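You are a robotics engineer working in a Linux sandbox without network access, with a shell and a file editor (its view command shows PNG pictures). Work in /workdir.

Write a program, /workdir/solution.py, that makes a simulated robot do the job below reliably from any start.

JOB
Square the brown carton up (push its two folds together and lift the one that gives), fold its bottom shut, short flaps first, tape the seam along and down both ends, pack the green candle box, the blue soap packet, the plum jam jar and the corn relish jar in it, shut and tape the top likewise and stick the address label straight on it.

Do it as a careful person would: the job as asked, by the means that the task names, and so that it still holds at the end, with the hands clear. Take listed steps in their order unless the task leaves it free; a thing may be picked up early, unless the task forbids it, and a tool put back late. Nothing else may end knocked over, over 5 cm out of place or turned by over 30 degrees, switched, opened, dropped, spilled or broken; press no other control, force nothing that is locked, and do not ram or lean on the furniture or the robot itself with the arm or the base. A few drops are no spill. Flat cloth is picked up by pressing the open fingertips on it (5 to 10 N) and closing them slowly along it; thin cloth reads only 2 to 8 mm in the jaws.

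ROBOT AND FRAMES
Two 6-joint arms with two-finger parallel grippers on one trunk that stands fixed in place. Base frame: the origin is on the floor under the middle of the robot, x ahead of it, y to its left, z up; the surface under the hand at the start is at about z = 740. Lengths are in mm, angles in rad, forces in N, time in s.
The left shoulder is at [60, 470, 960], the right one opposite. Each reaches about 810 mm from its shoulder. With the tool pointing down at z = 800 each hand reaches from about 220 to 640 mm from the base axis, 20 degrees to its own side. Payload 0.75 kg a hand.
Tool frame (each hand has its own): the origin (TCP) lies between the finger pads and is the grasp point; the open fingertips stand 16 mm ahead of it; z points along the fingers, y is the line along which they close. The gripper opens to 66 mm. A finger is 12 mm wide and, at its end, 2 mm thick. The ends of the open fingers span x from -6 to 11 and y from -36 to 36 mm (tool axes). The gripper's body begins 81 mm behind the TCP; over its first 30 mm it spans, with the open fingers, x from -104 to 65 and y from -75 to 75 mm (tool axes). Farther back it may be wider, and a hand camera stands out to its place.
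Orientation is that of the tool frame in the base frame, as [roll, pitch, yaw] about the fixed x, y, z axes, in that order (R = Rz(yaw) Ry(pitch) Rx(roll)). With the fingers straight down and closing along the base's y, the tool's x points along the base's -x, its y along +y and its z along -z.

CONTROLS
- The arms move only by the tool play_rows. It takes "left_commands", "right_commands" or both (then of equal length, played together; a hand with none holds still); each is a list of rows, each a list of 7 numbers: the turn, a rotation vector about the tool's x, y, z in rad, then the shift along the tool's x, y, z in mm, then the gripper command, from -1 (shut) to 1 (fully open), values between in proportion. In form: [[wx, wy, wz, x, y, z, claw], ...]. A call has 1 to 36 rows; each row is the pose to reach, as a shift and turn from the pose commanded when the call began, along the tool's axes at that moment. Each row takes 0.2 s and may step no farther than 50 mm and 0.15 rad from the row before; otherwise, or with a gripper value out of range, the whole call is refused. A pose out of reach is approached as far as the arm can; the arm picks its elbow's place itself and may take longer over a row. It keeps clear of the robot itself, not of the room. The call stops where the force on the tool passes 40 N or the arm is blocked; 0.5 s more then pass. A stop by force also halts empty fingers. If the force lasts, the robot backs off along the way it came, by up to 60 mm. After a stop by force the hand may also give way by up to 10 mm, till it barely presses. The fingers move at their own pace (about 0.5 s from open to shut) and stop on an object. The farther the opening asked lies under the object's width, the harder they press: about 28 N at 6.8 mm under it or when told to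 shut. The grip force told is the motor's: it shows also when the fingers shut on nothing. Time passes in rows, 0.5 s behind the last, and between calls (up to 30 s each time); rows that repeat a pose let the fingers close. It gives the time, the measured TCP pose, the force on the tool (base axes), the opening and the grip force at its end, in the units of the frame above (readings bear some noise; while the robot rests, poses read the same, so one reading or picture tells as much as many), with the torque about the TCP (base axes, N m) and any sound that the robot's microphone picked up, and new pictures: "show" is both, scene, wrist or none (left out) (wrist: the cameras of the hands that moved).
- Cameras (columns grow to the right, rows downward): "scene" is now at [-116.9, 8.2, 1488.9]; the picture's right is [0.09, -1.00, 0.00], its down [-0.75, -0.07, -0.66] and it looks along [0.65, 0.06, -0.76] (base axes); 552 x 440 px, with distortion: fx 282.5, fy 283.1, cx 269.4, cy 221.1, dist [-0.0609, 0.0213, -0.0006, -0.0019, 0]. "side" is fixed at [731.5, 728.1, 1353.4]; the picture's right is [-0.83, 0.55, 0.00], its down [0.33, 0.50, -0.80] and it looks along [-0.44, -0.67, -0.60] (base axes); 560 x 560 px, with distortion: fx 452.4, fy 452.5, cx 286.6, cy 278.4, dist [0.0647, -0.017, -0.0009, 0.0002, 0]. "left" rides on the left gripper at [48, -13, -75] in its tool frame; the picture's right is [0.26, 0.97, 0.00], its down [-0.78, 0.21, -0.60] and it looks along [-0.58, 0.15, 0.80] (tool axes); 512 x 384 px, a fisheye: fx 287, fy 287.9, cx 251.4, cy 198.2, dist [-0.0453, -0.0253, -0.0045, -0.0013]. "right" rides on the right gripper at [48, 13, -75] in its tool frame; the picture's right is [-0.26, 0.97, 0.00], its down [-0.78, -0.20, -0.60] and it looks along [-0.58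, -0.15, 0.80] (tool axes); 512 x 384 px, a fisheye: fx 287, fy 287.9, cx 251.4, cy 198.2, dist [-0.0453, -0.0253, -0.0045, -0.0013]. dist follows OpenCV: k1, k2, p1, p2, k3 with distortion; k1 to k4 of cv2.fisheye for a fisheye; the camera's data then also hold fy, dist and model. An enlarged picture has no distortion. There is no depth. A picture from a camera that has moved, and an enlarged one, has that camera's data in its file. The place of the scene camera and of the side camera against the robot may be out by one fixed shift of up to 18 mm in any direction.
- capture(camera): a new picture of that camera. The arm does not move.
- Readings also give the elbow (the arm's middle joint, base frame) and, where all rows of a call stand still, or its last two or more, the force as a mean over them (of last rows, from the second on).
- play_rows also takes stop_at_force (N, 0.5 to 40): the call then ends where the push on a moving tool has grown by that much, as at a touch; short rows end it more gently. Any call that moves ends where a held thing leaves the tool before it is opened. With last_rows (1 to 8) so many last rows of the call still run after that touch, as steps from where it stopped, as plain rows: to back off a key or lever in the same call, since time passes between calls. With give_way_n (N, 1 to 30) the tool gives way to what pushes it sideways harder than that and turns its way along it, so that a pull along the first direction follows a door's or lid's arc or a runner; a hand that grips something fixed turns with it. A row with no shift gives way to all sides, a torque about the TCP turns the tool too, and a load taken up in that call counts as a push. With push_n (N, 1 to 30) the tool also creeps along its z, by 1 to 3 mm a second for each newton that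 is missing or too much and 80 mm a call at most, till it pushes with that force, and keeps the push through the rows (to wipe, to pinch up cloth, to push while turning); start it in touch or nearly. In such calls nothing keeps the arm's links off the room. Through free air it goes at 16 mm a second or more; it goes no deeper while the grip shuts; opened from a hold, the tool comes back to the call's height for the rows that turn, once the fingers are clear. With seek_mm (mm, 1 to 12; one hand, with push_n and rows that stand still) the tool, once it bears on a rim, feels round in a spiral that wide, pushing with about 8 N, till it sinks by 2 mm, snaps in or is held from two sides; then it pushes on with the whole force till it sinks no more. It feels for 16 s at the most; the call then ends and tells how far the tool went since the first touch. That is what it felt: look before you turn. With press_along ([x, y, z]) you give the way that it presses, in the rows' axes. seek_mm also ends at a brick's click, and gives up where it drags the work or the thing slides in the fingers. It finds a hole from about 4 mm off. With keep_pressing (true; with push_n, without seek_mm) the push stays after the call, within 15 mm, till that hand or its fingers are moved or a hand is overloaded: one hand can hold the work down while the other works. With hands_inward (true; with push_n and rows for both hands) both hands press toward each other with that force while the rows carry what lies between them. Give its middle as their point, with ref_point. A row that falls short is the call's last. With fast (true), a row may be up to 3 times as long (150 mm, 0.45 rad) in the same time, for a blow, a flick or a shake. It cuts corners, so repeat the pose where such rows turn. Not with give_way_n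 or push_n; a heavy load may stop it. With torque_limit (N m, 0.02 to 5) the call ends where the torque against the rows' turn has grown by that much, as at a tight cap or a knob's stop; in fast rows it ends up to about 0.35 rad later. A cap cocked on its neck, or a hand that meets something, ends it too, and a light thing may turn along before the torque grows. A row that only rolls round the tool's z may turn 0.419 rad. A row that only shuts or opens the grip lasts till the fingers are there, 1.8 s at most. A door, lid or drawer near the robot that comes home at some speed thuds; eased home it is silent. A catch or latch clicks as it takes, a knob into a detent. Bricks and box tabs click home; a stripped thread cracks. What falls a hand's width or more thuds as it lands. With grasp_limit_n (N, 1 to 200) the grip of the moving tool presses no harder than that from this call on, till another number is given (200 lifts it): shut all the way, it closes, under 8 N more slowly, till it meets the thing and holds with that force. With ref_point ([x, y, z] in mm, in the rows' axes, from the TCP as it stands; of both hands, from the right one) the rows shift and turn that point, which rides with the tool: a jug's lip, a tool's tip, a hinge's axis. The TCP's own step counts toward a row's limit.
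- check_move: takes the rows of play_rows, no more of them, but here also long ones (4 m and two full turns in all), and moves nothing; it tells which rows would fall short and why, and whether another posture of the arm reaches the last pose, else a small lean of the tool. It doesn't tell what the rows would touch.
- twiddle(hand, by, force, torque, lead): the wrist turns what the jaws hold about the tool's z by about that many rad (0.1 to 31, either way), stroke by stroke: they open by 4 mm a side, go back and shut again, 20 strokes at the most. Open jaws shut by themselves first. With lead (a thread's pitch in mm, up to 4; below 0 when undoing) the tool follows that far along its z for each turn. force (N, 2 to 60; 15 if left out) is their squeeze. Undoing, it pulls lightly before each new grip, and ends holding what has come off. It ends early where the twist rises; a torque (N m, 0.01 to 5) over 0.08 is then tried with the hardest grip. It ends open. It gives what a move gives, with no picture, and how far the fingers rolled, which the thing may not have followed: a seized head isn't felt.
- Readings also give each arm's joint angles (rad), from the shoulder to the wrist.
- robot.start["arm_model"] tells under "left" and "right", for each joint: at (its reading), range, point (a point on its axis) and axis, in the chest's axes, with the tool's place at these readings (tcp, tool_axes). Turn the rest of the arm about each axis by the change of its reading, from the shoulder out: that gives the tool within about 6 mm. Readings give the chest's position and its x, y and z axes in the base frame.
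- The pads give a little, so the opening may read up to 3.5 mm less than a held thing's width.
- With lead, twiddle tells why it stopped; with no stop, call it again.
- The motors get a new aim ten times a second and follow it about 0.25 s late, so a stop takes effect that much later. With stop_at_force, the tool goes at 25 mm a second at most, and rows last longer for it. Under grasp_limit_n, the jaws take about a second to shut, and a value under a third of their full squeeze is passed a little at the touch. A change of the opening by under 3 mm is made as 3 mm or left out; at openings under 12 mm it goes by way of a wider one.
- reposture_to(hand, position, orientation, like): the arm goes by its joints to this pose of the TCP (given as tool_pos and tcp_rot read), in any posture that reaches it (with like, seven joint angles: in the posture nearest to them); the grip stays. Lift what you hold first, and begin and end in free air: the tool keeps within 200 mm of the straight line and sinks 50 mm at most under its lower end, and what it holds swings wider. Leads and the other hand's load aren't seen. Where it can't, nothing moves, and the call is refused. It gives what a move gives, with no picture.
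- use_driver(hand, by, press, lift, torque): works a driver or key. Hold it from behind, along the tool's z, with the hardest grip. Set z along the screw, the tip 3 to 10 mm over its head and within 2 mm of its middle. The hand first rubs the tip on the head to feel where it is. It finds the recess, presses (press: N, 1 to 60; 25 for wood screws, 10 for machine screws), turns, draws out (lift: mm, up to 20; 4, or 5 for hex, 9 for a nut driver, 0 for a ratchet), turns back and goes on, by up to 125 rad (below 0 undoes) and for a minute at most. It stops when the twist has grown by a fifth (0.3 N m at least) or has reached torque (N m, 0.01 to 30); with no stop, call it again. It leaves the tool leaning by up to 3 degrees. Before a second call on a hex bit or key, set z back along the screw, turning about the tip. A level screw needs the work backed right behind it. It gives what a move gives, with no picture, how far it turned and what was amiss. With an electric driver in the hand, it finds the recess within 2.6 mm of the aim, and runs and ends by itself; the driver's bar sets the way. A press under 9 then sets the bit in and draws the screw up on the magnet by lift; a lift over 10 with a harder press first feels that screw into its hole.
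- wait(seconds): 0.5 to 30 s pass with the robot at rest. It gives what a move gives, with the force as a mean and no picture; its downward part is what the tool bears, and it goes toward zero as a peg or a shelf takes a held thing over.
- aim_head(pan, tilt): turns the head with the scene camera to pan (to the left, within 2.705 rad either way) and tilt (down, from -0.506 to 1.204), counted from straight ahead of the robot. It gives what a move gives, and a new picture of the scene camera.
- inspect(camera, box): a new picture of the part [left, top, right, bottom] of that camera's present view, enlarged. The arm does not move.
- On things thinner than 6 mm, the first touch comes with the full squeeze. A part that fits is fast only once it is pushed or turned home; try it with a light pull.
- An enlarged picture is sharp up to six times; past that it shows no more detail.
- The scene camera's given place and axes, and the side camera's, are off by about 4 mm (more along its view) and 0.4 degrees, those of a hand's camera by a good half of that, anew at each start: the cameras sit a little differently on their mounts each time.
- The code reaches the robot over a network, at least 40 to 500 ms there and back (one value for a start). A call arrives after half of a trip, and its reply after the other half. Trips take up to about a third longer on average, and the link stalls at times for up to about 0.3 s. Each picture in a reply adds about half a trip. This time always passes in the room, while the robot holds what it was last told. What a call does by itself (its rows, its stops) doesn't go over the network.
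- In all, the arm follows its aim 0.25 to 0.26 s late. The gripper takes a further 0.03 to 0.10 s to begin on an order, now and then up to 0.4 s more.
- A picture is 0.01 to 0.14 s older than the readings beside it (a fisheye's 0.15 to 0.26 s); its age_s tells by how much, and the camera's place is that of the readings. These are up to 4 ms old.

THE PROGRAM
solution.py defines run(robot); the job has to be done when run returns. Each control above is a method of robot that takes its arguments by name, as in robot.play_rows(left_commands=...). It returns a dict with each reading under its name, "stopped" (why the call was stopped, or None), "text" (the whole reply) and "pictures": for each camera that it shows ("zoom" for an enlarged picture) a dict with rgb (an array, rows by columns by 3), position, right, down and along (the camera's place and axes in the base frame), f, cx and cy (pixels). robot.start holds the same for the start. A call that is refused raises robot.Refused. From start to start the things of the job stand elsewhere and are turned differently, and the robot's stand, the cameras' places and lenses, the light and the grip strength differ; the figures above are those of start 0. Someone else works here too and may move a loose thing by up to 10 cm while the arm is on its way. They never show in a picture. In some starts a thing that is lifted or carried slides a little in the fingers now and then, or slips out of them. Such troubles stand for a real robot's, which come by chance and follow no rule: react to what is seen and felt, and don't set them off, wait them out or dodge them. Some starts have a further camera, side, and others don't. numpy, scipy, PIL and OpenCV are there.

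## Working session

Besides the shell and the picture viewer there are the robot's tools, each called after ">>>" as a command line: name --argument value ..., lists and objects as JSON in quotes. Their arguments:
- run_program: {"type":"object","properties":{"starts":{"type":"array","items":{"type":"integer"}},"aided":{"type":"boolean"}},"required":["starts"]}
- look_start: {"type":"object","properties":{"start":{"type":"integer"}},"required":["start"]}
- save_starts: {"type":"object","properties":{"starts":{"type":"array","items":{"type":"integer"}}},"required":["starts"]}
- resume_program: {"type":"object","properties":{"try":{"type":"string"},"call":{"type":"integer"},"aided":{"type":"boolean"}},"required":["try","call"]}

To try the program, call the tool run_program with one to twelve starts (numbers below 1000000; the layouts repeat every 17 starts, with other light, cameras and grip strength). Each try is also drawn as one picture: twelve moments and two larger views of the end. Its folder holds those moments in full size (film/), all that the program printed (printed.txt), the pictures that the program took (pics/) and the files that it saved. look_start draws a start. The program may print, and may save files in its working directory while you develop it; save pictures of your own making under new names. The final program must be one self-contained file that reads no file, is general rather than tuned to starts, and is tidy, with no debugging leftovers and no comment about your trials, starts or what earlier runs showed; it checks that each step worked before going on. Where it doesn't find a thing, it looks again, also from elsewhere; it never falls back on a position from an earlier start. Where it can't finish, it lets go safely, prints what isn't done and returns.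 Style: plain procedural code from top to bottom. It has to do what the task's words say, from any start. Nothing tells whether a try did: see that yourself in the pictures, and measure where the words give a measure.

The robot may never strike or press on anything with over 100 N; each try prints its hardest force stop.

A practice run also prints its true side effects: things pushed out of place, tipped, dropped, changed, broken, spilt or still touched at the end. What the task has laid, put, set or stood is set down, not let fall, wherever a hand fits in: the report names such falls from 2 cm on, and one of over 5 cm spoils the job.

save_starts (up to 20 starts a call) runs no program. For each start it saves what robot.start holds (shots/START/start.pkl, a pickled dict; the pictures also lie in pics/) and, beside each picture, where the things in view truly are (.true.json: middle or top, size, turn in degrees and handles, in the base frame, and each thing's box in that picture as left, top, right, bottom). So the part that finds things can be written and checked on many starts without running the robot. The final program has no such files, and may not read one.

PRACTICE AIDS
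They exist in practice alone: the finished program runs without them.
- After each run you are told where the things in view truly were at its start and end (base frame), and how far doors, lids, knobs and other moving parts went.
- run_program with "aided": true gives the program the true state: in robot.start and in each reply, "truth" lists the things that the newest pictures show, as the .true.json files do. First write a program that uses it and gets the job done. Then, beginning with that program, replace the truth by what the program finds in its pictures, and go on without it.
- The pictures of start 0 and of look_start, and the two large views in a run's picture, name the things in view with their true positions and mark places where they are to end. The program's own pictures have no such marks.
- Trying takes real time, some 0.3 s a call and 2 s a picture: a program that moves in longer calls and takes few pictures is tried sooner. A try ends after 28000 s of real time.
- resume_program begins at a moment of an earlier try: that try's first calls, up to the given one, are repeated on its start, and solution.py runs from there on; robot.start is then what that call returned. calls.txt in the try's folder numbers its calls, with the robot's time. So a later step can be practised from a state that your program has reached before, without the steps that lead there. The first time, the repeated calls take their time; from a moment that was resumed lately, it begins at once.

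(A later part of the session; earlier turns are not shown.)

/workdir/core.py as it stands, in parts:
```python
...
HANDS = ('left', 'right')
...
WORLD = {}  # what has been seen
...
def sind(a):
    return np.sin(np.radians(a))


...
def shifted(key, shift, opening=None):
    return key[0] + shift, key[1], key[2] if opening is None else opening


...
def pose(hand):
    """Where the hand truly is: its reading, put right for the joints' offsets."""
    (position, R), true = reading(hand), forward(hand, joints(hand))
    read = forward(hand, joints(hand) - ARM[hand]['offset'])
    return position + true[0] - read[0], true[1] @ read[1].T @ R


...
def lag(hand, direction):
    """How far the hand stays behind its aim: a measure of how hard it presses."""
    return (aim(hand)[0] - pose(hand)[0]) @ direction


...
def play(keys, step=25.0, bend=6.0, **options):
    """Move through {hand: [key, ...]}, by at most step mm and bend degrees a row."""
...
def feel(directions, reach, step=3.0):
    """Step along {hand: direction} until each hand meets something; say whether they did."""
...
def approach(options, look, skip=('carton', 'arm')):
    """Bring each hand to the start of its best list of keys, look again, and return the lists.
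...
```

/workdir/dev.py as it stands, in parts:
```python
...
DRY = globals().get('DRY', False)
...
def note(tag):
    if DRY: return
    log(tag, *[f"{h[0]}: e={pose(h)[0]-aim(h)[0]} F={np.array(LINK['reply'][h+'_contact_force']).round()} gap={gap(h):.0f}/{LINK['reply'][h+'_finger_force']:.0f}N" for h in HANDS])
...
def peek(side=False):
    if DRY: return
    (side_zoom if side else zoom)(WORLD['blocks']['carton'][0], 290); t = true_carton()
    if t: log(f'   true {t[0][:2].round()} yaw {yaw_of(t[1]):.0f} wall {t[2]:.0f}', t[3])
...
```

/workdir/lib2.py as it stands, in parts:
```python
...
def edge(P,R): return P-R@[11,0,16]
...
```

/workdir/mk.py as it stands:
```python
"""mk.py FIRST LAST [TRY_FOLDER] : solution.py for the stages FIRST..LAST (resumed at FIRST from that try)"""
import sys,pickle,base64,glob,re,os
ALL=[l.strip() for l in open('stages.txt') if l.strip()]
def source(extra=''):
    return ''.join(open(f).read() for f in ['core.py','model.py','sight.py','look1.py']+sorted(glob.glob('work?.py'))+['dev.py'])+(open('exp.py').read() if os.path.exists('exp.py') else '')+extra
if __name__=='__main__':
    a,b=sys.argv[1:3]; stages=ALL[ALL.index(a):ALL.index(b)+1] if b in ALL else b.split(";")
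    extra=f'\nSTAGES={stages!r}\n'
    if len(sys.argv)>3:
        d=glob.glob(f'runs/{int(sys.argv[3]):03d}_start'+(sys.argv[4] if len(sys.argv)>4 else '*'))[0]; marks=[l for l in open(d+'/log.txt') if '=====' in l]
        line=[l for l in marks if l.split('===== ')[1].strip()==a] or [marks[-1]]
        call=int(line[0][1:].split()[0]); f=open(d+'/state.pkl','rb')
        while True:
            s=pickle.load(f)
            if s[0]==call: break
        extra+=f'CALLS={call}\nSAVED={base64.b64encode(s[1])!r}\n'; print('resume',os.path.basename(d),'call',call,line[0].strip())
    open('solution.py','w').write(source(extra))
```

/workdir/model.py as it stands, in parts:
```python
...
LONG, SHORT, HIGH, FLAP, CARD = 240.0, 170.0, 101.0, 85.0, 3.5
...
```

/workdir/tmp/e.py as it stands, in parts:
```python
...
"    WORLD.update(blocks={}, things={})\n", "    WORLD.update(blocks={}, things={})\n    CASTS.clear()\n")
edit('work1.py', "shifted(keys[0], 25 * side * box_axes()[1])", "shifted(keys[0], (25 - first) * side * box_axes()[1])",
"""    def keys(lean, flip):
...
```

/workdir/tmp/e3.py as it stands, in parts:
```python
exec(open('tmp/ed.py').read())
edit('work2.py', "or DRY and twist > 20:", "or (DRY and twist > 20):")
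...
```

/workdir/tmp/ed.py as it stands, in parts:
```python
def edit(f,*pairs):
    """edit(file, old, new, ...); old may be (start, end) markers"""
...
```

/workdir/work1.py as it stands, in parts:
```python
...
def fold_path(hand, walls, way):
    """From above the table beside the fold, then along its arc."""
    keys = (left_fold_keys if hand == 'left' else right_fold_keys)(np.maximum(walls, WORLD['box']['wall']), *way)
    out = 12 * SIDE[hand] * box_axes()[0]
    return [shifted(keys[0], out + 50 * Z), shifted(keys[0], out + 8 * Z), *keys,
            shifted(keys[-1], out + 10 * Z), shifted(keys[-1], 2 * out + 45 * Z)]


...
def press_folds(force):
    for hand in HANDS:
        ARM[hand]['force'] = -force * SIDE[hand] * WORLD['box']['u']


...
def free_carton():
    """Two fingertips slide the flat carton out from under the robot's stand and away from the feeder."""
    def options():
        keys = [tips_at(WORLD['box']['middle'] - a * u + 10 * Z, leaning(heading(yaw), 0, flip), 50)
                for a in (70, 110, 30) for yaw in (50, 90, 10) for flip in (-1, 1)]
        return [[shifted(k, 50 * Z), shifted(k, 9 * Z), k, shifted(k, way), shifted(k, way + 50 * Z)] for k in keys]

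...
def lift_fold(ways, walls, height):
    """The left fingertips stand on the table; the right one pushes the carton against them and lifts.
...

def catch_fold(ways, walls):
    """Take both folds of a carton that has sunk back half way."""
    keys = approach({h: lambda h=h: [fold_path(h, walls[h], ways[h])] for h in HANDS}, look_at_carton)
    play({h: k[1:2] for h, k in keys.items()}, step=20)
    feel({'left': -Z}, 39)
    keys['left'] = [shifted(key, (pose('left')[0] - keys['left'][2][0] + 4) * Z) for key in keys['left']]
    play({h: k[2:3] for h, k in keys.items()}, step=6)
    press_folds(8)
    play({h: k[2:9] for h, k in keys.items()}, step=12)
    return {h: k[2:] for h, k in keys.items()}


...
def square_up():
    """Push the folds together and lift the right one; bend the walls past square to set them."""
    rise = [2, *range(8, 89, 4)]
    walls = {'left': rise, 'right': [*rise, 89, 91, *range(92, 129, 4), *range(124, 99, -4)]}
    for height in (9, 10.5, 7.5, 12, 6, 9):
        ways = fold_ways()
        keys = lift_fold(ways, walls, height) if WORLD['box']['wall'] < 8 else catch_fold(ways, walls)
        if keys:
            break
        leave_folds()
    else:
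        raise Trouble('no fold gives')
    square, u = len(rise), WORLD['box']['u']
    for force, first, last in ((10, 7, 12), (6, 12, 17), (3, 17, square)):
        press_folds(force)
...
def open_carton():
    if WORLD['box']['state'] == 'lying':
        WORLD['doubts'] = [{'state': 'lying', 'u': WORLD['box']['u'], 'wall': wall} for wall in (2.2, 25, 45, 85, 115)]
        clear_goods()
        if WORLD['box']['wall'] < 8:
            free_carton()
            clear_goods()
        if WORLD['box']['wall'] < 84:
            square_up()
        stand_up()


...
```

```bash
cd /workdir; cat tmp/pic.py; cat tmp/cl.py; head -120 runs/142_start140/log.txt | cut -c1-220
```

```text
"""pic.py RUN START COLS SCALE call... : montage of the zooms taken at those calls"""
import sys,glob; sys.path.insert(0,'/workdir/tmp'); from mont import mont
def files(run,start,calls):
    d=glob.glob(f'/workdir/runs/{int(run):03d}_start{start}')[0]; L=[l.split() for l in open(d+'/calls.txt')]
    cs=[int(l[0]) for l in L if l[3] in('inspect','capture','aim_head')]; fs=[f for f in sorted(glob.glob(d+'/pics/*.png')) if '/000_' not in f]
    m=dict(zip(cs[::-1],fs[::-1])); return [m[min(m,key=lambda k:abs(k-int(c)))] for c in calls]
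if __name__=='__main__': mont(files(sys.argv[1],sys.argv[2],sys.argv[5:]),int(sys.argv[3]),'/workdir/tmp/m.png',float(sys.argv[4]))
"""cl.py RUN START a b : calls with their durations"""
import sys,glob
L=[l.split() for l in open(glob.glob(f'/workdir/runs/{int(sys.argv[1]):03d}_start{sys.argv[2]}')[0]+'/calls.txt')]
print(' '.join(f"{l[0]}:{float(l[1])-float(p[1]):.1f}{'' if l[3]=='play_rows' else l[3][0]}" for p,l in zip(L,L[1:]) if int(sys.argv[3])<=int(l[0])<=int(sys.argv[4])))
[0 0.0] ===== survey
[4 10.0] look [371. -36.] yaw 103 wall 2 m 0.88 err [13.  7. -0.  0.] 
[5 10.0] look [371. -37.] yaw 103 wall 2 m 0.92 err [13.  7. -0.  0.] 
[6 10.0]    saw tape [468. 425. -98.] m 0.76 err [17.  3. -1.]
[6 10.0]    saw candle [325. 375. -98.] m 0.66 err [16. 11.  1.]
[6 10.0]    saw soap [327. 252.   5.] m 0.70 err [13.  7.  1.]
[6 10.0]    saw jam [244. 357.   0.] m 0.66 err [16.  9.  0.]
[6 10.0]    saw relish [236. 243.   0.] m 0.68 err [13.  8.  0.]
[7 10.0]    saw address [ 419. -357.  -88.] m 0.90 err [11.  4. -0.]
[8 10.0]    saw leaflet [ 662. -107.   -3.] m 0.40
[8 10.0] ===== calibrate
[45 107.2] look [371. -37.] yaw 103 wall 2 m 0.91 err [13.  7. -0.  0.] 
[45 107.2]    view left [13.2  0.1 12.1  1.2 -4.1 -0.4] [-4.6 -4.4  0.6  0.8 -0.8  0.4] 0.8
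[45 107.2]    view left [15.9 -6.2 10.6  1.2 -2.7 -1.8] [ 0.2 -7.1  1.5  1.1  0.1  0.3] 0.93
[45 107.2]    view left [-2.1  3.7  0.6  1.6  0.7 -5.1] [-3.1 -1.5  1.6  0.4  0.1  0.2] 0.58
[45 107.2]    view left [12.6 -1.2 -6.4  5.3  0.8 -3.1] [ 3.9 -6.9  1.1  1.2  0.8 -0.1] 0.9
[45 107.2]    view left [10.3 -0.8 -1.6  3.5 -1.5 -1.8] [-1.6 -7.1 -0.7  1.  -0.1  0.4] 0.93
[45 107.2]    view right [14.1 12.7 11.4 -3.3 -2.5  0.8] [ 0.6  3.2 -1.6 -0.6 -0.  -0.1] 0.79
[45 107.2]    view right [13.6  9.   8.8 -3.  -2.9  2.1] [ 0.2 -0.7  0.1  0.1  0.  -0.2] 0.8
[45 107.2]    view right [12.   4.1 -5.8 -1.6 -0.9  2.4] [ 4.6 -0.3 -3.1 -0.   1.1 -0.3] 0.74
[45 107.2]    view right [ 4.5 10.5 -0.1 -2.2 -1.8  4. ] [ 0.4 -0.2 -0.8  0.1  0.2 -0.2] 0.88
[45 107.2]    view right [12.9  9.4  6.3 -3.1 -3.5  2. ] [-1.1  1.3 -0.2 -0.4 -0.2 -0.1] 0.79
[45 107.2]    view scene [ 2.5 -2.8 -3.7  0.2  0.   0. ] [-3.  -7.9 -1.7  0.3 -0.2  0.4] 0.95
[46 107.2] look [353. -42.] yaw 103 wall 2 m 0.95 err [-5.  1.  0. -0.] 
[47 107.2]    saw tape [445. 418. -98.] m 0.72 err [-6. -4. -1.]
[47 107.2]    saw candle [303. 367. -98.] m 0.55 err [-6.  3.  1.]
[47 107.2]    saw soap [307. 246.   7.] m 0.70 err [-7.  1.  3.]
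[47 107.2]    saw jam [223. 349.  -0.] m 0.65 err [-5.  1.  0.]
[47 107.2]    saw relish [216. 235.   0.] m 0.63 err [-7.  0.  0.]
[48 107.2]    saw address [ 403. -360.  -88.] m 0.90 err [-5.  1.  0.]
[49 107.2]    saw leaflet [ 643. -111.   -2.] m 0.39
[49 107.2] ===== open_carton
[49 107.2]    open_carton right option 4/8 margin 0.62 q4 0.74 elbow 1.06 {'feeder': 3}
[49 107.2]    open_carton left option 18/54 margin 0.50 q4 0.44 elbow 1.54 {'blue soap packet': 14}
[49 107.2]    open_carton right option 0/2 margin 0.62 q4 0.74 elbow 1.26 {'feeder': 3}
[49 107.2] ===== free_carton()
[49 107.2]    free_carton right option 4/8 margin 0.62 q4 0.74 elbow 1.06 {'feeder': 3}
[49 107.2]    free_carton left option 18/54 margin 0.50 q4 0.44 elbow 1.54 {'blue soap packet': 14}
[49 107.2]    free_carton right option 0/2 margin 0.62 q4 0.74 elbow 1.26 {'feeder': 3}
[49 107.2]    free_carton right option 0/1 margin 0.60 q4 0.71 elbow 1.53 {'feeder': 1}
[49 107.2]    option: drag [32.1 36.1  0. ]
[49 107.2]    free_carton right option 0/18 margin 0.35 q4 0.91 elbow 1.03 {}
[51 114.4] look [353. -42.] yaw 103 wall 2 m 0.94 err [-5.  1.  0.  0.] 
[61 124.2] dragged l: e=[ 0.1 -0.1  0. ] F=[4. 0. 2.] gap=66/0N r: e=[-3.5 -2.7  0.4] F=[ -9. -10.  14.] gap=50/0N
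[63 125.3] look [387. -10.] yaw 95 wall 2 m 0.96 err [-6.  2. -1.  0.] 
[63 125.3]    free_carton right option 0/8 margin 0.56 q4 0.68 elbow 0.91 {}
[63 125.3]    free_carton left option 0/81 margin 0.53 q4 0.43 elbow 1.60 {'red tape gun': 3, 'blue soap packet': 6}
[63 125.3]    free_carton right option 0/2 margin 0.63 q4 0.68 elbow 1.19 {}
[63 125.3]    free_carton right option 0/1 margin 0.61 q4 0.66 elbow 1.53 {'feeder': 13}
[63 125.3]    free_carton right option 0/8 margin 0.56 q4 0.68 elbow 0.91 {}
[63 125.3]    free_carton left option 0/81 margin 0.53 q4 0.43 elbow 1.60 {'red tape gun': 3, 'blue soap packet': 6}
[63 125.3]    free_carton right option 0/2 margin 0.63 q4 0.68 elbow 1.19 {}
[63 125.3]    free_carton left option 3/12 margin 0.50 q4 0.56 elbow 1.81 {'carton': 12}
[66 131.5]    saw soap [310. 248.   4.] m 0.78 err [-4.  3.  0.]
[70 136.2]    option: slide blue soap packet [310.  247.6] [255.  487.6] 85.0 [3, 120]
[86 156.6] ===== square_up()
[86 156.6]    square_up right option 0/8 margin 0.56 q4 0.68 elbow 0.91 {}
[86 156.6]    square_up left option 1/81 margin 0.57 q4 0.37 elbow 1.70 {}
[86 156.6]    square_up right option 0/2 margin 0.63 q4 0.68 elbow 1.19 {}
[86 156.6]    square_up left option 0/1 margin 0.57 q4 0.37 elbow 1.70 {}
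[87 162.9]    square_up right option 0/1 margin 0.63 q4 0.68 elbow 1.19 {}
[89 166.2] look [387. -10.] yaw 96 wall 2 m 0.94 err [-6.  1. -0.  0.] 
[101 176.4] touch 0.9 -8.4
[112 186.4] squeezed at 9.5 l: e=[-0.9 -2.2  0.9] F=[-4. 21.  3.] gap=0/24N r: e=[1.9 1.  1.3] F=[  2. -24.   0.] gap=57/10N
[114 189.3] lifted -8.5 l: e=[-0.7 -1.8  0.7] F=[-3. 14. -0.] gap=0/23N r: e=[3.2 1.9 7.5] F=[  2. -14.   2.] gap=56/5N
[115 189.3]    true [394.  13.] yaw 96 wall 30 
[116 191.1] arc l: e=[-1.7 -2.3 -1.4] F=[ 3.  6. -6.] gap=0/24N r: e=[2.4 2.5 9.8] F=[ -2. -11.   4.] gap=55/3N
[117 192.7] arc l: e=[-1.   0.3 -1.5] F=[-4.  7.  1.] gap=0/24N r: e=[1.4 1.4 8.3] F=[ 3. -1.  4.] gap=54/2N
[118 194.3] arc l: e=[-2.6 -0.3 -1.6] F=[-2.  6.  2.] gap=0/24N r: e=[2.2 0.5 7.9] F=[5. 2. 3.] gap=54/0N
[121 197.3]    true [ 404. -130.] yaw 95 wall 32 
[137 217.5] bent l: e=[ 0.4  0.4 -0.3] F=[ 0. -1. -2.] gap=0/23N r: e=[ -7.8 -12.  -31.9] F=[-5. -4.  0.] gap=66/0N
[138 217.5]    true [ 404. -127.] yaw 95 wall 31 
[145 223.8] bent l: e=[ 0.4  0.4 -0.3] F=[-0. -1. -2.] gap=0/23N r: e=[ -8.1 -14.2 -33.1] F=[-4. -4.  1.] gap=66/0N
[146 223.8]    true [ 402. -101.] yaw 94 wall 22 
[148 225.8] look [398. -98.] yaw 94 wall 22 m 0.91 err [-4.  2. -0. -0.] 
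[148 225.8] TROUBLE the carton did not open open_carton:1440 g:2654 square_up:1358
[155 237.4]    marks [11087.  7517. 11086. 10066.  7071.  6539.]
[156 237.4] look [398. -99.] yaw 94 wall 21 m 0.91 err [-4.  2.  0. -0.] 
[157 237.4]    saw tape [445. 419. -98.] m 0.73 err [-6. -3. -1.]
[157 237.4]    saw candle [303. 367. -97.] m 0.57 err [-6.  3.  2.]
[157 237.4]    saw soap [251. 482.   9.] m 0.65 err [-8.  0.  5.]
[157 237.4]    saw jam [223. 349.  -0.] m 0.69 err [-5.  1.  0.]
[157 237.4]    saw relish [217. 235.  -0.] m 0.71 err [-6.  0.  0.]
[157 237.4]    square_up right option 4/8 margin 0.69 q4 0.83 elbow 1.18 {'feeder': -9}
[157 237.4]    square_up left option 27/54 margin 0.46 q4 0.34 elbow 1.43 {}
[157 237.4]    square_up right option 0/2 margin 0.69 q4 0.83 elbow 1.18 {'feeder': -9}
[157 237.4] ===== square_up()
[157 237.4]    square_up right option 4/8 margin 0.69 q4 0.83 elbow 1.18 {'feeder': -9}
[157 237.4]    square_up left option 27/54 margin 0.46 q4 0.34 elbow 1.43 {}
[157 237.4]    square_up right option 0/2 margin 0.69 q4 0.83 elbow 1.18 {'feeder': -9}
[157 237.4]    square_up left option 0/1 margin 0.46 q4 0.34 elbow 1.43 {}
[158 245.0]    square_up right option 0/1 margin 0.69 q4 0.83 elbow 1.18 {'feeder': -9}
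[160 248.2] look [398. -99.] yaw 94 wall 22 m 0.91 err [-4.  2.  0. -1.] 
[172 260.9] arc l: e=[ -0.3 -12.4   7.8] F=[ 1.  0. -3.] gap=0/24N r: e=[-5.2 14.2  4.8] F=[-1.  1. -2.] gap=54/0N
[173 262.5] arc l: e=[8.1 4.1 6.5] F=[-7. 16.  9.] gap=0/23N r: e=[-2.4  7.5  3.6] F=[-1. -0. -2.] gap=54/0N
[174 264.1] arc l: e=[10.3  7.9  6.8] F=[-6. 18. 12.] gap=0/24N r: e=[-0.8  3.3  3.7] F=[-5. -3. -2.] gap=54/0N
[182 270.5]    true [ 409. -131.] yaw 92 wall 22 
[184 272.0]    true [ 409. -131.] yaw 92 wall 22 
[185 274.7] caged l: e=[10.7  7.4  6.8] F=[-4. 14. 11.] gap=0/24N r: e=[ -7.8 -10.8 -27.3] F=[-4. -3. -0.] gap=66/0N
[186 274.7]    true [ 409. -131.] yaw 92 wall 22 
[201 292.0] bent l: e=[-0.8  1.6 -0.4] F=[3. 0. 0.] gap=0/24N r: e=[ -7.5 -10.2 -27.8] F=[-5. -4.  1.] gap=66/0N
[202 292.0]    true [ 407. -130.] yaw 93 wall 22 
[209 298.2] bent l: e=[-0.8  1.6 -0.4] F=[3. 2. 0.] gap=0/24N r: e=[ -9.1 -11.8 -28.2] F=[-4. -5.  0.] gap=66/0N
[210 298.2]    true [ 407. -130.] yaw 93 wall 22 
[212 300.3] look [ 403. -128.] yaw 93 wall 21 m 0.93 err [-4.  2.  0. -0.] 
[212 300.3] TROUBLE the carton did not open open_carton:1440 g:2654 square_up:1358
[219 311.7]    marks [11159.  7863. 11155. 10011.  6912.  6548.]
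[220 311.7] look [ 403. -129.] yaw 93 wall 21 m 0.93 err [-4.  1.  0. -1.] 
[221 311.7]    saw tape [445. 419. -98.] m 0.72 err [-6. -3. -1.]
[221 311.7]    saw candle [303. 367. -98.] m 0.61 err [-6.  3.  1.]
[221 311.7]    saw soap [251. 482.   9.] m 0.65 err [-8.  0.  5.]
[221 311.7]    saw jam [223. 349.  -0.] m 0.69 err [-5.  1.  0.]
[221 311.7]    saw relish [217. 235.   0.] m 0.70 err [-6.  0.  0.]
[221 311.7]    square_up right option 0/8 margin 0.79 q4 0.80 elbow 1.35 {'feeder': -13}
[221 311.7]    square_up left option 1/81 margin 0.54 q4 0.42 elbow 1.54 {'red tape gun': 15}
[221 311.7]    square_up right option 0/2 margin 0.67 q4 0.80 elbow 1.13 {'feeder': -13}
[221 311.7] ===== square_up()
[221 311.7]    square_up right option 0/8 margin 0.79 q4 0.80 elbow 1.35 {'feeder': -13}
[221 311.7]    square_up left option 1/81 margin 0.54 q4 0.42 elbow 1.54 {'red tape gun': 15}
[221 311.7]    square_up right option 0/2 margin 0.67 q4 0.80 elbow 1.13 {'feeder': -13}
```

```bash
cd /workdir; export OMP_NUM_THREADS=1; python3 tmp/pic.py 142 140 3 0.8 160 182 186 212; grep -n "def push\|def lag\|def feel\|def bear\|def approach\|def room_along" -A14 core.py lib2.py | cut -c1-170 | head -150
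```

```text
core.py:200:def lag(hand, direction):
core.py-201-    """How far the hand stays behind its aim: a measure of how hard it presses."""
core.py-202-    return (aim(hand)[0] - pose(hand)[0]) @ direction
core.py-203-
core.py-204-
core.py:205:def push(hand, direction):
core.py-206-    return -np.array(LINK['reply'][hand + '_contact_force']) @ direction
core.py-207-
core.py-208-
core.py-209-def give(hand, direction):
core.py-210-    """How many mm the hand gives way to a newton."""
core.py-211-    return 1000 * np.sum((levers(hand, ARM[hand]['q']) @ direction)**2 / STIFFNESS)
core.py-212-
core.py-213-
core.py-214-def read_posture(hand):
core.py-215-    q = inverse(hand, *pose(hand), joints(hand))
core.py-216-    return joints(hand) if q is None else q
core.py-217-
core.py-218-
core.py-219-# ------------------------------------------------------------------ motion
--
core.py:334:def feel(directions, reach, step=3.0):
core.py-335-    """Step along {hand: direction} until each hand meets something; say whether they did."""
core.py-336-    def effort(hand):
core.py-337-        return np.array([lag(hand, directions[hand]) / 3.5, push(hand, directions[hand]) / 7])
core.py-338-
core.py-339-    least = {h: effort(h) for h in directions}
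core.py-340-    for _ in range(int(reach / step)):
core.py-341-        play({h: [shifted(aim(h), step * directions[h])] for h in least})
core.py-342-        least = {h: np.minimum(e, effort(h)) for h, e in least.items()}
core.py-343-        for hand in [h for h, e in least.items() if (effort(h) - e).sum() > 1.5]:
core.py-344-            del least[hand]
core.py-345-            rest(hand)
core.py-346-        if not least:
core.py-347-            break
core.py-348-    return not least
--
core.py:351:def bear(hand, force, direction=-Z):
core.py-352-    """Press with that many newtons, also through the moves that follow, until ease is called."""
core.py-353-    for _ in range(6):
core.py-354-        lack = force - push(hand, direction)
core.py-355-        if abs(lack) < 2.5:
core.py-356-            return
core.py-357-        ARM[hand]['force'] = np.clip(ARM[hand]['force'] @ direction + 0.8 * lack, -20, force + 12) * direction
core.py-358-        move(hand, aim(hand))
core.py-359-
core.py-360-
core.py-361-def ease(*hands):
core.py-362-    for hand in hands:
core.py-363-        ARM[hand]['force'] = np.zeros(3)
core.py-364-
core.py-365-
--
core.py:474:def room_along(hand, keys, thing):
core.py-475-    """How far the arm keeps from a thing along the keys."""
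core.py-476-    Q = trace(hand, keys, choose(hand, [keys])[1])
core.py-477-    return clearances(hand, Q, max(k[2] for k in keys))[thing].min()
core.py-478-
core.py-479-
core.py-480-def joint_line(a, b):
core.py-481-    """Postures from a to b; while the wrist is nearly straight, it is the only joint to move."""
core.py-482-    nodes = [a, b]
core.py-483-    if a[4] * b[4] < 0 or abs(a[4]) < 0.1:
core.py-484-        q = a if abs(a[4]) < 0.25 else a + (b - a) * a[4] / (a[4] - b[4])
core.py-485-        nodes[1:1] = [np.r_[q[:4], np.clip(end[4], -0.25, 0.25), q[5]] for end in (a, b)]
core.py-486-    line = np.vstack([np.linspace(p, q, int(max(*np.abs(q - p) / 0.07, np.abs(q - p)[:3].sum() / 0.1)) + 2)[1:]
core.py-487-                      for p, q in zip(nodes, nodes[1:])])
core.py-488-    return line[np.abs(line[:, 4]) > 0.001]
--
core.py:532:def approach(options, look, skip=('carton', 'arm')):
core.py-533-    """Bring each hand to the start of its best list of keys, look again, and return the lists.
core.py-534-
core.py-535-    options gives each hand a function that makes the lists from what was last seen.
core.py-536-    """
core.py-537-    for _ in range(4):
core.py-538-        picked = {}
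core.py-539-        for hand, make in options.items():
core.py-540-            lists = make()
core.py-541-            picked[hand], q = choose(hand, lists, skip)
core.py-542-            travel(hand, q, lists[picked[hand]][0][2])
core.py-543-        look()
core.py-544-        keys = {hand: make()[picked[hand]] for hand, make in options.items()}
core.py-545-        if all(k and np.linalg.norm(k[0][0] - aim(h)[0]) < 18 and trace(h, k, ARM[h]['q']) is not None
core.py-546-               for h, k in keys.items()):
--
lib2.py:168:def lag(h,d): return (aim(h)[0]-pose(h)[0])@d
lib2.py:169:def feel(hands,d,reach,step=3.0,limit=2.5):
lib2.py-170-    """Step along d till each hand trails its aim by limit more than at first."""
lib2.py-171-    base={h:lag(h,d) for h in hands}; todo=list(hands); out={}
lib2.py-172-    for i in range(int(reach/step)):
lib2.py-173-        play({h:[(aim(h)[0]+step*d,)] for h in todo})
lib2.py-174-        for h in list(todo):
lib2.py-175-
lib2.py-176-            if lag(h,d)-base[h]>limit: todo.remove(h); out[h]=pose(h)
lib2.py-177-        if not todo: return out
lib2.py-178-    raise Trouble('nothing felt')
lib2.py-179-def edge(P,R): return P-R@[11,0,16]
lib2.py-180-def thing(r,name,tag=''):
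lib2.py-181-    t=truth(r).get(name)
lib2.py-182-    print(tag,name,None if t is None else {k:t[k] for k in ('centre','yaw','tilt','foot_top_z','handles') if k in t})
lib2.py-183-    return t
--
lib2.py:317:def approach(make,hands=HANDS):
lib2.py-318-    for attempt in range(3):
lib2.py-319-        C,u,d,lw=tube(); box_block(C,u,(244+174*abs(cosd(lw)),174*sind(lw),271)); set_things({t['name']:t for t in W['truth']})
lib2.py-320-        K={h:choose(h,make(h,C,u,lw)) for h in hands}
lib2.py-321-        for h in hands: travel(h,K[h])
lib2.py-322-        if np.linalg.norm(tube()[0]-C)<6: settle(hands); return K
lib2.py-323-        print('MOVED')
lib2.py-324-    raise Trouble('moved')
```

View /workdir/tmp/m.png

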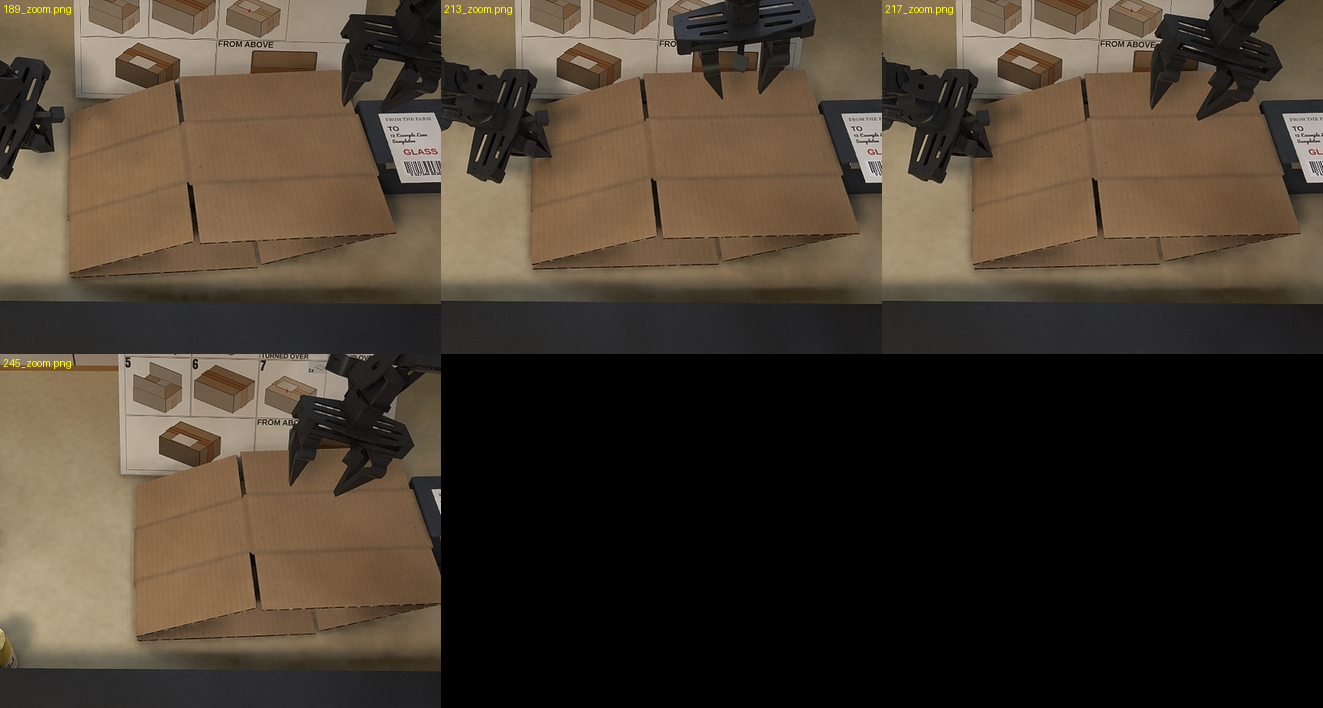

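```bash
cd /workdir; export OMP_NUM_THREADS=1; cp work1.py old/work1_ctx29.py; cat > tmp/e29.py <<'EOF'
exec(open('tmp/ed.py').read())
edit('work1.py',
'''def catch_fold(ways, walls):
    """Take both folds of a carton that has sunk back half way."""
    keys = approach({h: lambda h=h: [fold_path(h, walls[h], ways[h])] for h in HANDS}, look_at_carton)
    play({h: k[1:2] for h, k in keys.items()}, step=20)
    feel({'left': -Z}, 39)
    keys['left'] = [shifted(key, (pose('left')[0] - keys['left'][2][0] + 4) * Z) for key in keys['left']]
    play({h: k[2:3] for h, k in keys.items()}, step=6)
    press_folds(8)
    play({h: k[2:9] for h, k in keys.items()}, step=12)
    return {h: k[2:] for h, k in keys.items()}
''',
'''def catch_fold(ways, walls, depth):
    """Take both folds of a carton that has sunk back half way, the right one from that far under its edge."""
    keys = approach({h: lambda h=h: [fold_path(h, walls[h], ways[h])] for h in HANDS}, look_at_carton)
    u = WORLD['box']['u']
    keys['right'] = [shifted(key, -np.interp(i, [1, 2, 9, 20], [depth + 8, depth, depth, 0]) * Z)
                     for i, key in enumerate(keys['right'])]
    play({h: k[1:2] for h, k in keys.items()}, step=20)
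    feel({'left': -Z}, 39)
    keys['left'] = [shifted(key, (pose('left')[0] - keys['left'][2][0] + 4) * Z) for key in keys['left']]
    play({h: k[2:3] for h, k in keys.items()}, step=6)
    press_folds(8)
    play({h: k[2:9] for h, k in keys.items()}, step=12)
    note('caught'); peek()
    return {h: k[2:] for h, k in keys.items()} if lag('left', -u) + lag('right', u) > -18 or DRY else None
''',
'''        keys = lift_fold(ways, walls, height) if WORLD['box']['wall'] < 8 else catch_fold(ways, walls)''',
'''        keys = (lift_fold if WORLD['box']['wall'] < 8 else catch_fold)(ways, walls, height)''',
'''        return [[shifted(k, 50 * Z), shifted(k, 9 * Z), k, shifted(k, way), shifted(k, way + 50 * Z)] for k in keys]''',
'''        up = (45 + SHORT * sind(WORLD['box']['wall'])) * Z
        return [[shifted(k, up), shifted(k, 9 * Z), k, shifted(k, way), shifted(k, way + up)] for k in keys]''',
'''        if WORLD['box']['wall'] < 8:
            free_carton()''',
'''        if WORLD['box']['wall'] < 50:
            free_carton()''')
EOF
python3 tmp/e29.py; grep -n "^SHORT\|^LONG\|LONG, " core.py model.py sight.py look1.py | head; grep -h "arc l" runs/142_start{203,198,83,128}/log.txt | cut -c1-150 | awk 'NR%3==1'; python3 mk.py survey open_carton
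```

```text
model.py:7:LONG, SHORT, HIGH, FLAP, CARD = 240.0, 170.0, 101.0, 85.0, 3.5
[84 155.1] arc l: e=[-0.1  1.7  0.3] F=[ 2.  9. -6.] gap=0/25N r: e=[3.3 2.6 7.8] F=[ -2. -12.   5.] gap=55/3N
[141 237.1] arc l: e=[ 2.9 -7.6  4.6] F=[-0.  5. -2.] gap=0/25N r: e=[-2.8  7.3  8.7] F=[ -4. -10.   4.] gap=54/2N
[105 184.7] arc l: e=[-0.9 -0.2 -0.3] F=[ 3.  6. -5.] gap=0/26N r: e=[0.5 4.1 8. ] F=[ -3. -12.   5.] gap=55/2N
[160 267.9] arc l: e=[ 3.4 -6.9  5.2] F=[ 0.  2. -3.] gap=0/26N r: e=[-2.6  7.4  9.1] F=[-4. -9.  5.] gap=54/2N
[108 187.9] arc l: e=[ 1.7 -1.2 -0.5] F=[-1.  9. -5.] gap=0/24N r: e=[0.3 3.6 9.6] F=[ -3. -13.   7.] gap=55/3N
[163 261.1] arc l: e=[ 4.  -9.4  8.2] F=[-1.  6. -0.] gap=0/24N r: e=[-3.9  7.8  9.1] F=[-2. -5.  1.] gap=54/2N
[119 219.0] arc l: e=[ 0.5  1.6 -2.2] F=[ 9.  5. -5.] gap=0/25N r: e=[ 4.4 -2.2  7.7] F=[ -8. -12.   9.] gap=56/5N
[176 300.7] arc l: e=[-12.  -18.4   5.9] F=[ 4. -4. -4.] gap=0/25N r: e=[-1.3 10.   6.4] F=[-2. -2. -2.] gap=54/0N
[239 387.8] arc l: e=[-5.2 -2.3 -4.9] F=[-0.  8. -5.] gap=0/25N r: e=[ 2.6  6.6 10.2] F=[-2. -6.  3.] gap=54/2N
```

>>> run_program --starts '[140,128,203,198]' --aided true

```text
start 140: the program ran to its end; ended at 353 s after 250 calls; force stops 0; side effects: none; picture: runs/143_start140/film.png
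truly, at the start (base frame, mm): brown carton middle [339.0, 39.0, 742.0], turned -77.0 degrees; green candle box middle [309.0, 364.0, 760.0], turned -99.0 degrees; brown carton inside top [296.0, 29.0, 828.0], turned -77.0 degrees; blue soap packet middle [314.0, 245.0, 755.0], turned 4.0 degrees; plum jam jar middle [228.0, 348.0, 773.0], turned 45.0 degrees; corn relish jar middle [223.0, 235.0, 773.0], turned -61.0 degrees; address label middle [408.0, -361.0, 815.0], turned -88.0 degrees; brown carton back wall middle [378.0, -127.0, 752.0], turned to 178.0 degrees (shut 90.0, open 0.0); brown carton back bottom flap middle [286.0, -148.0, 752.0], turned to 0.0 degrees (shut 90.0, open 0.0); brown carton back top flap middle [469.0, -105.0, 752.0], turned to 0.0 degrees (shut 90.0, open 0.0); brown carton left wall middle [331.0, 73.0, 749.0], turned to 2.0 degrees (shut 90.0, open 0.0); brown carton front bottom flap middle [248.0, 17.0, 742.0], turned to 0.0 degrees (shut 90.0, open 0.0); brown carton front top flap middle [431.0, 60.0, 742.0], turned to 0.0 degrees (shut 90.0, open 0.0); brown carton left bottom flap middle [244.0, 53.0, 749.0], turned to 0.0 degrees (shut 90.0, open 0.0); brown carton left top flap middle [419.0, 93.0, 749.0], turned to 0.0 degrees (shut 90.0, open 0.0); red tape gun middle [451.0, 422.0, 769.0], turned -97.0 degrees
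truly, at the end (base frame, mm): brown carton middle [309.0, 69.0, 876.0], turned -146.0 degrees; green candle box middle [309.0, 364.0, 760.0], turned -99.0 degrees; brown carton inside top [358.0, -3.0, 921.0], turned -146.0 degrees; blue soap packet middle [314.0, 245.0, 755.0], turned 4.0 degrees; plum jam jar middle [228.0, 348.0, 773.0], turned 45.0 degrees; corn relish jar middle [223.0, 235.0, 773.0], turned -61.0 degrees; address label middle [408.0, -361.0, 815.0], turned -88.0 degrees; brown carton back bottom flap middle [405.0, -76.0, 970.0], turned to -1.3 degrees (shut 90.0, open 0.0); brown carton right bottom flap middle [256.0, -72.0, 966.0], turned to 0.0 degrees (shut 90.0, open 0.0); brown carton back wall middle [405.0, -75.0, 876.0], turned to 90.8 degrees (shut 90.0, open 0.0); brown carton front bottom flap middle [309.0, 69.0, 970.0], turned to 0.3 degrees (shut 90.0, open 0.0); brown carton left bottom flap middle [457.0, 66.0, 966.0], turned to 0.0 degrees (shut 90.0, open 0.0); brown carton right wall middle [256.0, -72.0, 876.0], turned to 89.2 degrees (shut 90.0, open 0.0); brown carton left wall middle [457.0, 66.0, 876.0], turned to 89.2 degrees (shut 90.0, open 0.0); brown carton back top flap middle [405.0, -76.0, 783.0], turned to -1.1 degrees (shut 90.0, open 0.0); brown carton right top flap middle [256.0, -72.0, 787.0], turned to -0.4 degrees (shut 90.0, open 0.0)
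truly, parts that move: brown carton back wall turns from 90 (shut) to 0 (open) degrees: 178 at the start, 45 to 178 on the way, 90.8 at the end; brown carton back bottom flap turns from 90 (shut) to 0 (open) degrees: 0 at the start, -13.1 to 0.1 on the way, -1.3 at the end; brown carton back top flap turns from 90 (shut) to 0 (open) degrees: 0 at the start, -1.3 to 0 on the way, -1.1 at the end; brown carton left wall turns from 90 (shut) to 0 (open) degrees: 2 at the start, 2 to 135 on the way, 89.2 at the end; brown carton front bottom flap turns from 90 (shut) to 0 (open) degrees: 0 at the start, 0 to 0.4 on the way, 0.3 at the end; brown carton front top flap turns from 90 (shut) to 0 (open) degrees: 0 at the start, 0 to 0.2 on the way, 0.2 at the end; brown carton left bottom flap turns from 90 (shut) to 0 (open) degrees: 0 at the start, 0 to 0 on the way, 0 at the end; brown carton left top flap turns from 90 (shut) to 0 (open) degrees: 0 at the start, 0 to 1 on the way, 1 at the end
open_carton: the carton did not open
done 349.6

start 128: the program ran to its end; ended at 385 s after 219 calls; force stops 0; side effects: none; picture: runs/143_start128/film.png
truly, at the start (base frame, mm): brown carton middle [466.0, -82.0, 742.0], turned -109.0 degrees; green candle box middle [473.0, 333.0, 760.0], turned -102.0 degrees; brown carton inside top [424.0, -68.0, 828.0], turned -109.0 degrees; blue soap packet middle [472.0, 110.0, 755.0], turned -12.0 degrees; plum jam jar middle [369.0, 322.0, 773.0], turned -14.0 degrees; corn relish jar middle [360.0, 135.0, 773.0], turned 38.0 degrees; address label middle [574.0, -412.0, 815.0], turned -79.0 degrees; brown carton back bottom flap middle [322.0, -213.0, 752.0], turned to 0.0 degrees (shut 90.0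, open 0.0); brown carton front bottom flap middle [377.0, -52.0, 742.0], turned to 0.0 degrees (shut 90.0, open 0.0); brown carton back wall middle [411.0, -243.0, 752.0], turned to 178.0 degrees (shut 90.0, open 0.0); brown carton left bottom flap middle [392.0, -20.0, 749.0], turned to 0.0 degrees (shut 90.0, open 0.0); brown carton left wall middle [477.0, -49.0, 749.0], turned to 2.0 degrees (shut 90.0, open 0.0); brown carton back top flap middle [500.0, -273.0, 752.0], turned to 0.0 degrees (shut 90.0, open 0.0); brown carton front top flap middle [555.0, -112.0, 742.0], turned to 0.0 degrees (shut 90.0, open 0.0); brown carton left top flap middle [562.0, -78.0, 749.0], turned to 0.0 degrees (shut 90.0, open 0.0); red tape gun middle [631.0, 281.0, 769.0], turned -76.0 degrees
truly, at the end (base frame, mm): brown carton middle [333.0, 82.0, 876.0], turned -144.0 degrees; green candle box middle [473.0, 333.0, 760.0], turned -102.0 degrees; brown carton inside top [383.0, 12.0, 921.0], turned -144.0 degrees; blue soap packet middle [389.0, 423.0, 755.0], turned -11.0 degrees; plum jam jar middle [369.0, 322.0, 773.0], turned -14.0 degrees; corn relish jar middle [510.0, 226.0, 773.0], turned 38.0 degrees; address label middle [574.0, -412.0, 815.0], turned -79.0 degrees; brown carton back bottom flap middle [423.0, -67.0, 970.0], turned to -1.2 degrees (shut 90.0, open 0.0); brown carton right bottom flap middle [278.0, -63.0, 966.0], turned to -0.0 degrees (shut 90.0, open 0.0); brown carton back wall middle [423.0, -66.0, 876.0], turned to 94.6 degrees (shut 90.0, open 0.0); brown carton left bottom flap middle [476.0, 78.0, 966.0], turned to 1.2 degrees (shut 90.0, open 0.0); brown carton front bottom flap middle [333.0, 82.0, 970.0], turned to 1.1 degrees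 (shut 90.0, open 0.0); brown carton right wall middle [278.0, -63.0, 876.0], turned to 85.4 degrees (shut 90.0, open 0.0); brown carton left wall middle [477.0, 79.0, 876.0], turned to 85.4 degrees (shut 90.0, open 0.0); brown carton back top flap middle [423.0, -67.0, 783.0], turned to -0.5 degrees (shut 90.0, open 0.0); brown carton right top flap middle [278.0, -63.0, 787.0], turned to 0.0 degrees (shut 90.0, open 0.0)
truly, parts that move: brown carton back bottom flap turns from 90 (shut) to 0 (open) degrees: 0 at the start, -12.6 to 0.1 on the way, -1.2 at the end; brown carton front bottom flap turns from 90 (shut) to 0 (open) degrees: 0 at the start, 0 to 1.4 on the way, 1.1 at the end; brown carton back wall turns from 90 (shut) to 0 (open) degrees: 178 at the start, 45 to 178 on the way, 94.6 at the end; brown carton left bottom flap turns from 90 (shut) to 0 (open) degrees: 0 at the start, -0.1 to 1.2 on the way, 1.2 at the end; brown carton left wall turns from 90 (shut) to 0 (open) degrees: 2 at the start, 2 to 135 on the way, 85.4 at the end; brown carton back top flap turns from 90 (shut) to 0 (open) degrees: 0 at the start, -0.5 to 0 on the way, -0.5 at the end; brown carton front top flap turns from 90 (shut) to 0 (open) degrees: 0 at the start, 0 to 0.9 on the way, 0.8 at the end; brown carton left top flap turns from 90 (shut) to 0 (open) degrees: 0 at the start, 0 to 0.1 on the way, 0.1 at the end
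open_carton: the carton did not open
done 381.7

start 203: the program ran to its end; ended at 431 s after 268 calls; force stops 0; side effects: none; picture: runs/143_start203/film.png
truly, at the start (base frame, mm): brown carton middle [359.0, 124.0, 742.0], turned -88.0 degrees; green candle box middle [450.0, 439.0, 760.0], turned -88.0 degrees; brown carton inside top [315.0, 122.0, 828.0], turned -88.0 degrees; blue soap packet middle [396.0, 326.0, 755.0], turned 16.0 degrees; plum jam jar middle [299.0, 486.0, 773.0], turned -104.0 degrees; corn relish jar middle [288.0, 373.0, 773.0], turned 111.0 degrees; address label middle [448.0, -246.0, 815.0], turned -77.0 degrees; brown carton back wall middle [365.0, -46.0, 752.0], turned to 178.0 degrees (shut 90.0, open 0.0); brown carton back bottom flap middle [272.0, -49.0, 752.0], turned to 0.0 degrees (shut 90.0, open 0.0); brown carton back top flap middle [459.0, -42.0, 752.0], turned to 0.0 degrees (shut 90.0, open 0.0); brown carton left wall middle [358.0, 159.0, 749.0], turned to 2.0 degrees (shut 90.0, open 0.0); brown carton front bottom flap middle [266.0, 121.0, 742.0], turned to 0.0 degrees (shut 90.0, open 0.0); brown carton front top flap middle [453.0, 127.0, 742.0], turned to 0.0 degrees (shut 90.0, open 0.0); brown carton left bottom flap middle [268.0, 156.0, 749.0], turned to 0.0 degrees (shut 90.0, open 0.0); brown carton left top flap middle [448.0, 162.0, 749.0], turned to 0.0 degrees (shut 90.0, open 0.0); label feeder middle [474.0, -240.0, 777.0], turned -77.0 degrees
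truly, at the end (base frame, mm): brown carton middle [309.0, 80.0, 876.0], turned -146.0 degrees; green candle box middle [450.0, 439.0, 760.0], turned -88.0 degrees; brown carton inside top [358.0, 8.0, 921.0], turned -146.0 degrees; blue soap packet middle [396.0, 345.0, 755.0], turned 9.0 degrees; plum jam jar middle [313.0, 515.0, 773.0], turned -104.0 degrees; corn relish jar middle [363.0, 434.0, 773.0], turned 129.0 degrees; address label middle [448.0, -246.0, 815.0], turned -77.0 degrees; brown carton back bottom flap middle [399.0, -70.0, 970.0], turned to -1.2 degrees (shut 90.0, open 0.0); brown carton right bottom flap middle [253.0, -63.0, 966.0], turned to 0.2 degrees (shut 90.0, open 0.0); brown carton back wall middle [398.0, -69.0, 876.0], turned to 93.6 degrees (shut 90.0, open 0.0); brown carton right wall middle [253.0, -63.0, 876.0], turned to 86.4 degrees (shut 90.0, open 0.0); brown carton front bottom flap middle [310.0, 80.0, 970.0], turned to 1.0 degrees (shut 90.0, open 0.0); brown carton left bottom flap middle [455.0, 74.0, 966.0], turned to 0.1 degrees (shut 90.0, open 0.0); brown carton back top flap middle [398.0, -69.0, 783.0], turned to -0.3 degrees (shut 90.0, open 0.0); brown carton left wall middle [455.0, 74.0, 876.0], turned to 86.4 degrees (shut 90.0, open 0.0); brown carton right top flap middle [253.0, -63.0, 787.0], turned to 0.0 degrees (shut 90.0, open 0.0)
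truly, parts that move: brown carton back wall turns from 90 (shut) to 0 (open) degrees: 178 at the start, 45 to 178 on the way, 93.6 at the end; brown carton back bottom flap turns from 90 (shut) to 0 (open) degrees: 0 at the start, -13.3 to 0.1 on the way, -1.2 at the end; brown carton back top flap turns from 90 (shut) to 0 (open) degrees: 0 at the start, -0.6 to 0.1 on the way, -0.3 at the end; brown carton left wall turns from 90 (shut) to 0 (open) degrees: 2 at the start, 2 to 135 on the way, 86.4 at the end; brown carton front bottom flap turns from 90 (shut) to 0 (open) degrees: 0 at the start, 0 to 1.6 on the way, 1 at the end; brown carton front top flap turns from 90 (shut) to 0 (open) degrees: 0 at the start, 0 to 0.5 on the way, 0.3 at the end; brown carton left bottom flap turns from 90 (shut) to 0 (open) degrees: 0 at the start, 0 to 0.1 on the way, 0.1 at the end; brown carton left top flap turns from 90 (shut) to 0 (open) degrees: 0 at the start, 0 to 0.1 on the way, 0.1 at the end
open_carton: the carton did not open
done 427.3

start 198: the program ran to its end; ended at 396 s after 249 calls; force stops 0; side effects: none; picture: runs/143_start198/film.png
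truly, at the start (base frame, mm): brown carton middle [322.0, 52.0, 742.0], turned -80.0 degrees; green candle box middle [359.0, 437.0, 760.0], turned -92.0 degrees; brown carton inside top [278.0, 45.0, 828.0], turned -80.0 degrees; blue soap packet middle [363.0, 340.0, 755.0], turned -1.0 degrees; plum jam jar middle [282.0, 440.0, 773.0], turned -179.0 degrees; corn relish jar middle [273.0, 312.0, 773.0], turned -25.0 degrees; address label middle [407.0, -308.0, 815.0], turned -123.0 degrees; brown carton left wall middle [316.0, 87.0, 749.0], turned to 2.0 degrees (shut 90.0, open 0.0); brown carton left bottom flap middle [227.0, 72.0, 749.0], turned to 0.0 degrees (shut 90.0, open 0.0); brown carton front bottom flap middle [229.0, 37.0, 742.0], turned to 0.0 degrees (shut 90.0, open 0.0); brown carton back wall middle [351.0, -115.0, 752.0], turned to 178.0 degrees (shut 90.0, open 0.0); brown carton left top flap middle [405.0, 102.0, 749.0], turned to 0.0 degrees (shut 90.0, open 0.0); brown carton back bottom flap middle [258.0, -131.0, 752.0], turned to 0.0 degrees (shut 90.0, open 0.0); brown carton front top flap middle [414.0, 68.0, 742.0], turned to 0.0 degrees (shut 90.0, open 0.0); brown carton back top flap middle [443.0, -99.0, 752.0], turned to 0.0 degrees (shut 90.0, open 0.0); red tape gun middle [517.0, 445.0, 769.0], turned -100.0 degrees
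truly, at the end (base frame, mm): brown carton middle [316.0, 69.0, 876.0], turned -145.0 degrees; green candle box middle [359.0, 437.0, 760.0], turned -92.0 degrees; brown carton inside top [366.0, -2.0, 921.0], turned -145.0 degrees; blue soap packet middle [363.0, 340.0, 755.0], turned -1.0 degrees; plum jam jar middle [282.0, 440.0, 773.0], turned -179.0 degrees; corn relish jar middle [273.0, 312.0, 773.0], turned -25.0 degrees; address label middle [407.0, -308.0, 815.0], turned -123.0 degrees; brown carton back bottom flap middle [408.0, -79.0, 970.0], turned to -1.2 degrees (shut 90.0, open 0.0); brown carton right bottom flap middle [262.0, -74.0, 966.0], turned to 0.3 degrees (shut 90.0, open 0.0); brown carton back wall middle [407.0, -79.0, 876.0], turned to 93.4 degrees (shut 90.0, open 0.0); brown carton left bottom flap middle [462.0, 65.0, 966.0], turned to 0.0 degrees (shut 90.0, open 0.0); brown carton front bottom flap middle [317.0, 69.0, 970.0], turned to 0.3 degrees (shut 90.0, open 0.0); brown carton right wall middle [262.0, -74.0, 876.0], turned to 86.6 degrees (shut 90.0, open 0.0); brown carton left wall middle [462.0, 65.0, 876.0], turned to 86.6 degrees (shut 90.0, open 0.0); brown carton back top flap middle [408.0, -79.0, 783.0], turned to -1.0 degrees (shut 90.0, open 0.0); brown carton right top flap middle [261.0, -74.0, 787.0], turned to -0.4 degrees (shut 90.0, open 0.0)
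truly, parts that move: brown carton left wall turns from 90 (shut) to 0 (open) degrees: 2 at the start, 2 to 135 on the way, 86.6 at the end; brown carton left bottom flap turns from 90 (shut) to 0 (open) degrees: 0 at the start, 0 to 0 on the way, 0 at the end; brown carton front bottom flap turns from 90 (shut) to 0 (open) degrees: 0 at the start, 0 to 0.4 on the way, 0.3 at the end; brown carton back wall turns from 90 (shut) to 0 (open) degrees: 178 at the start, 45 to 178 on the way, 93.4 at the end; brown carton left top flap turns from 90 (shut) to 0 (open) degrees: 0 at the start, 0 to 0.8 on the way, 0.8 at the end; brown carton back bottom flap turns from 90 (shut) to 0 (open) degrees: 0 at the start, -12.9 to 0.1 on the way, -1.2 at the end; brown carton front top flap turns from 90 (shut) to 0 (open) degrees: 0 at the start, 0 to 0.5 on the way, 0.5 at the end; brown carton back top flap turns from 90 (shut) to 0 (open) degrees: 0 at the start, -3.4 to 0 on the way, -1 at the end
open_carton: the carton did not open
done 392.8
```

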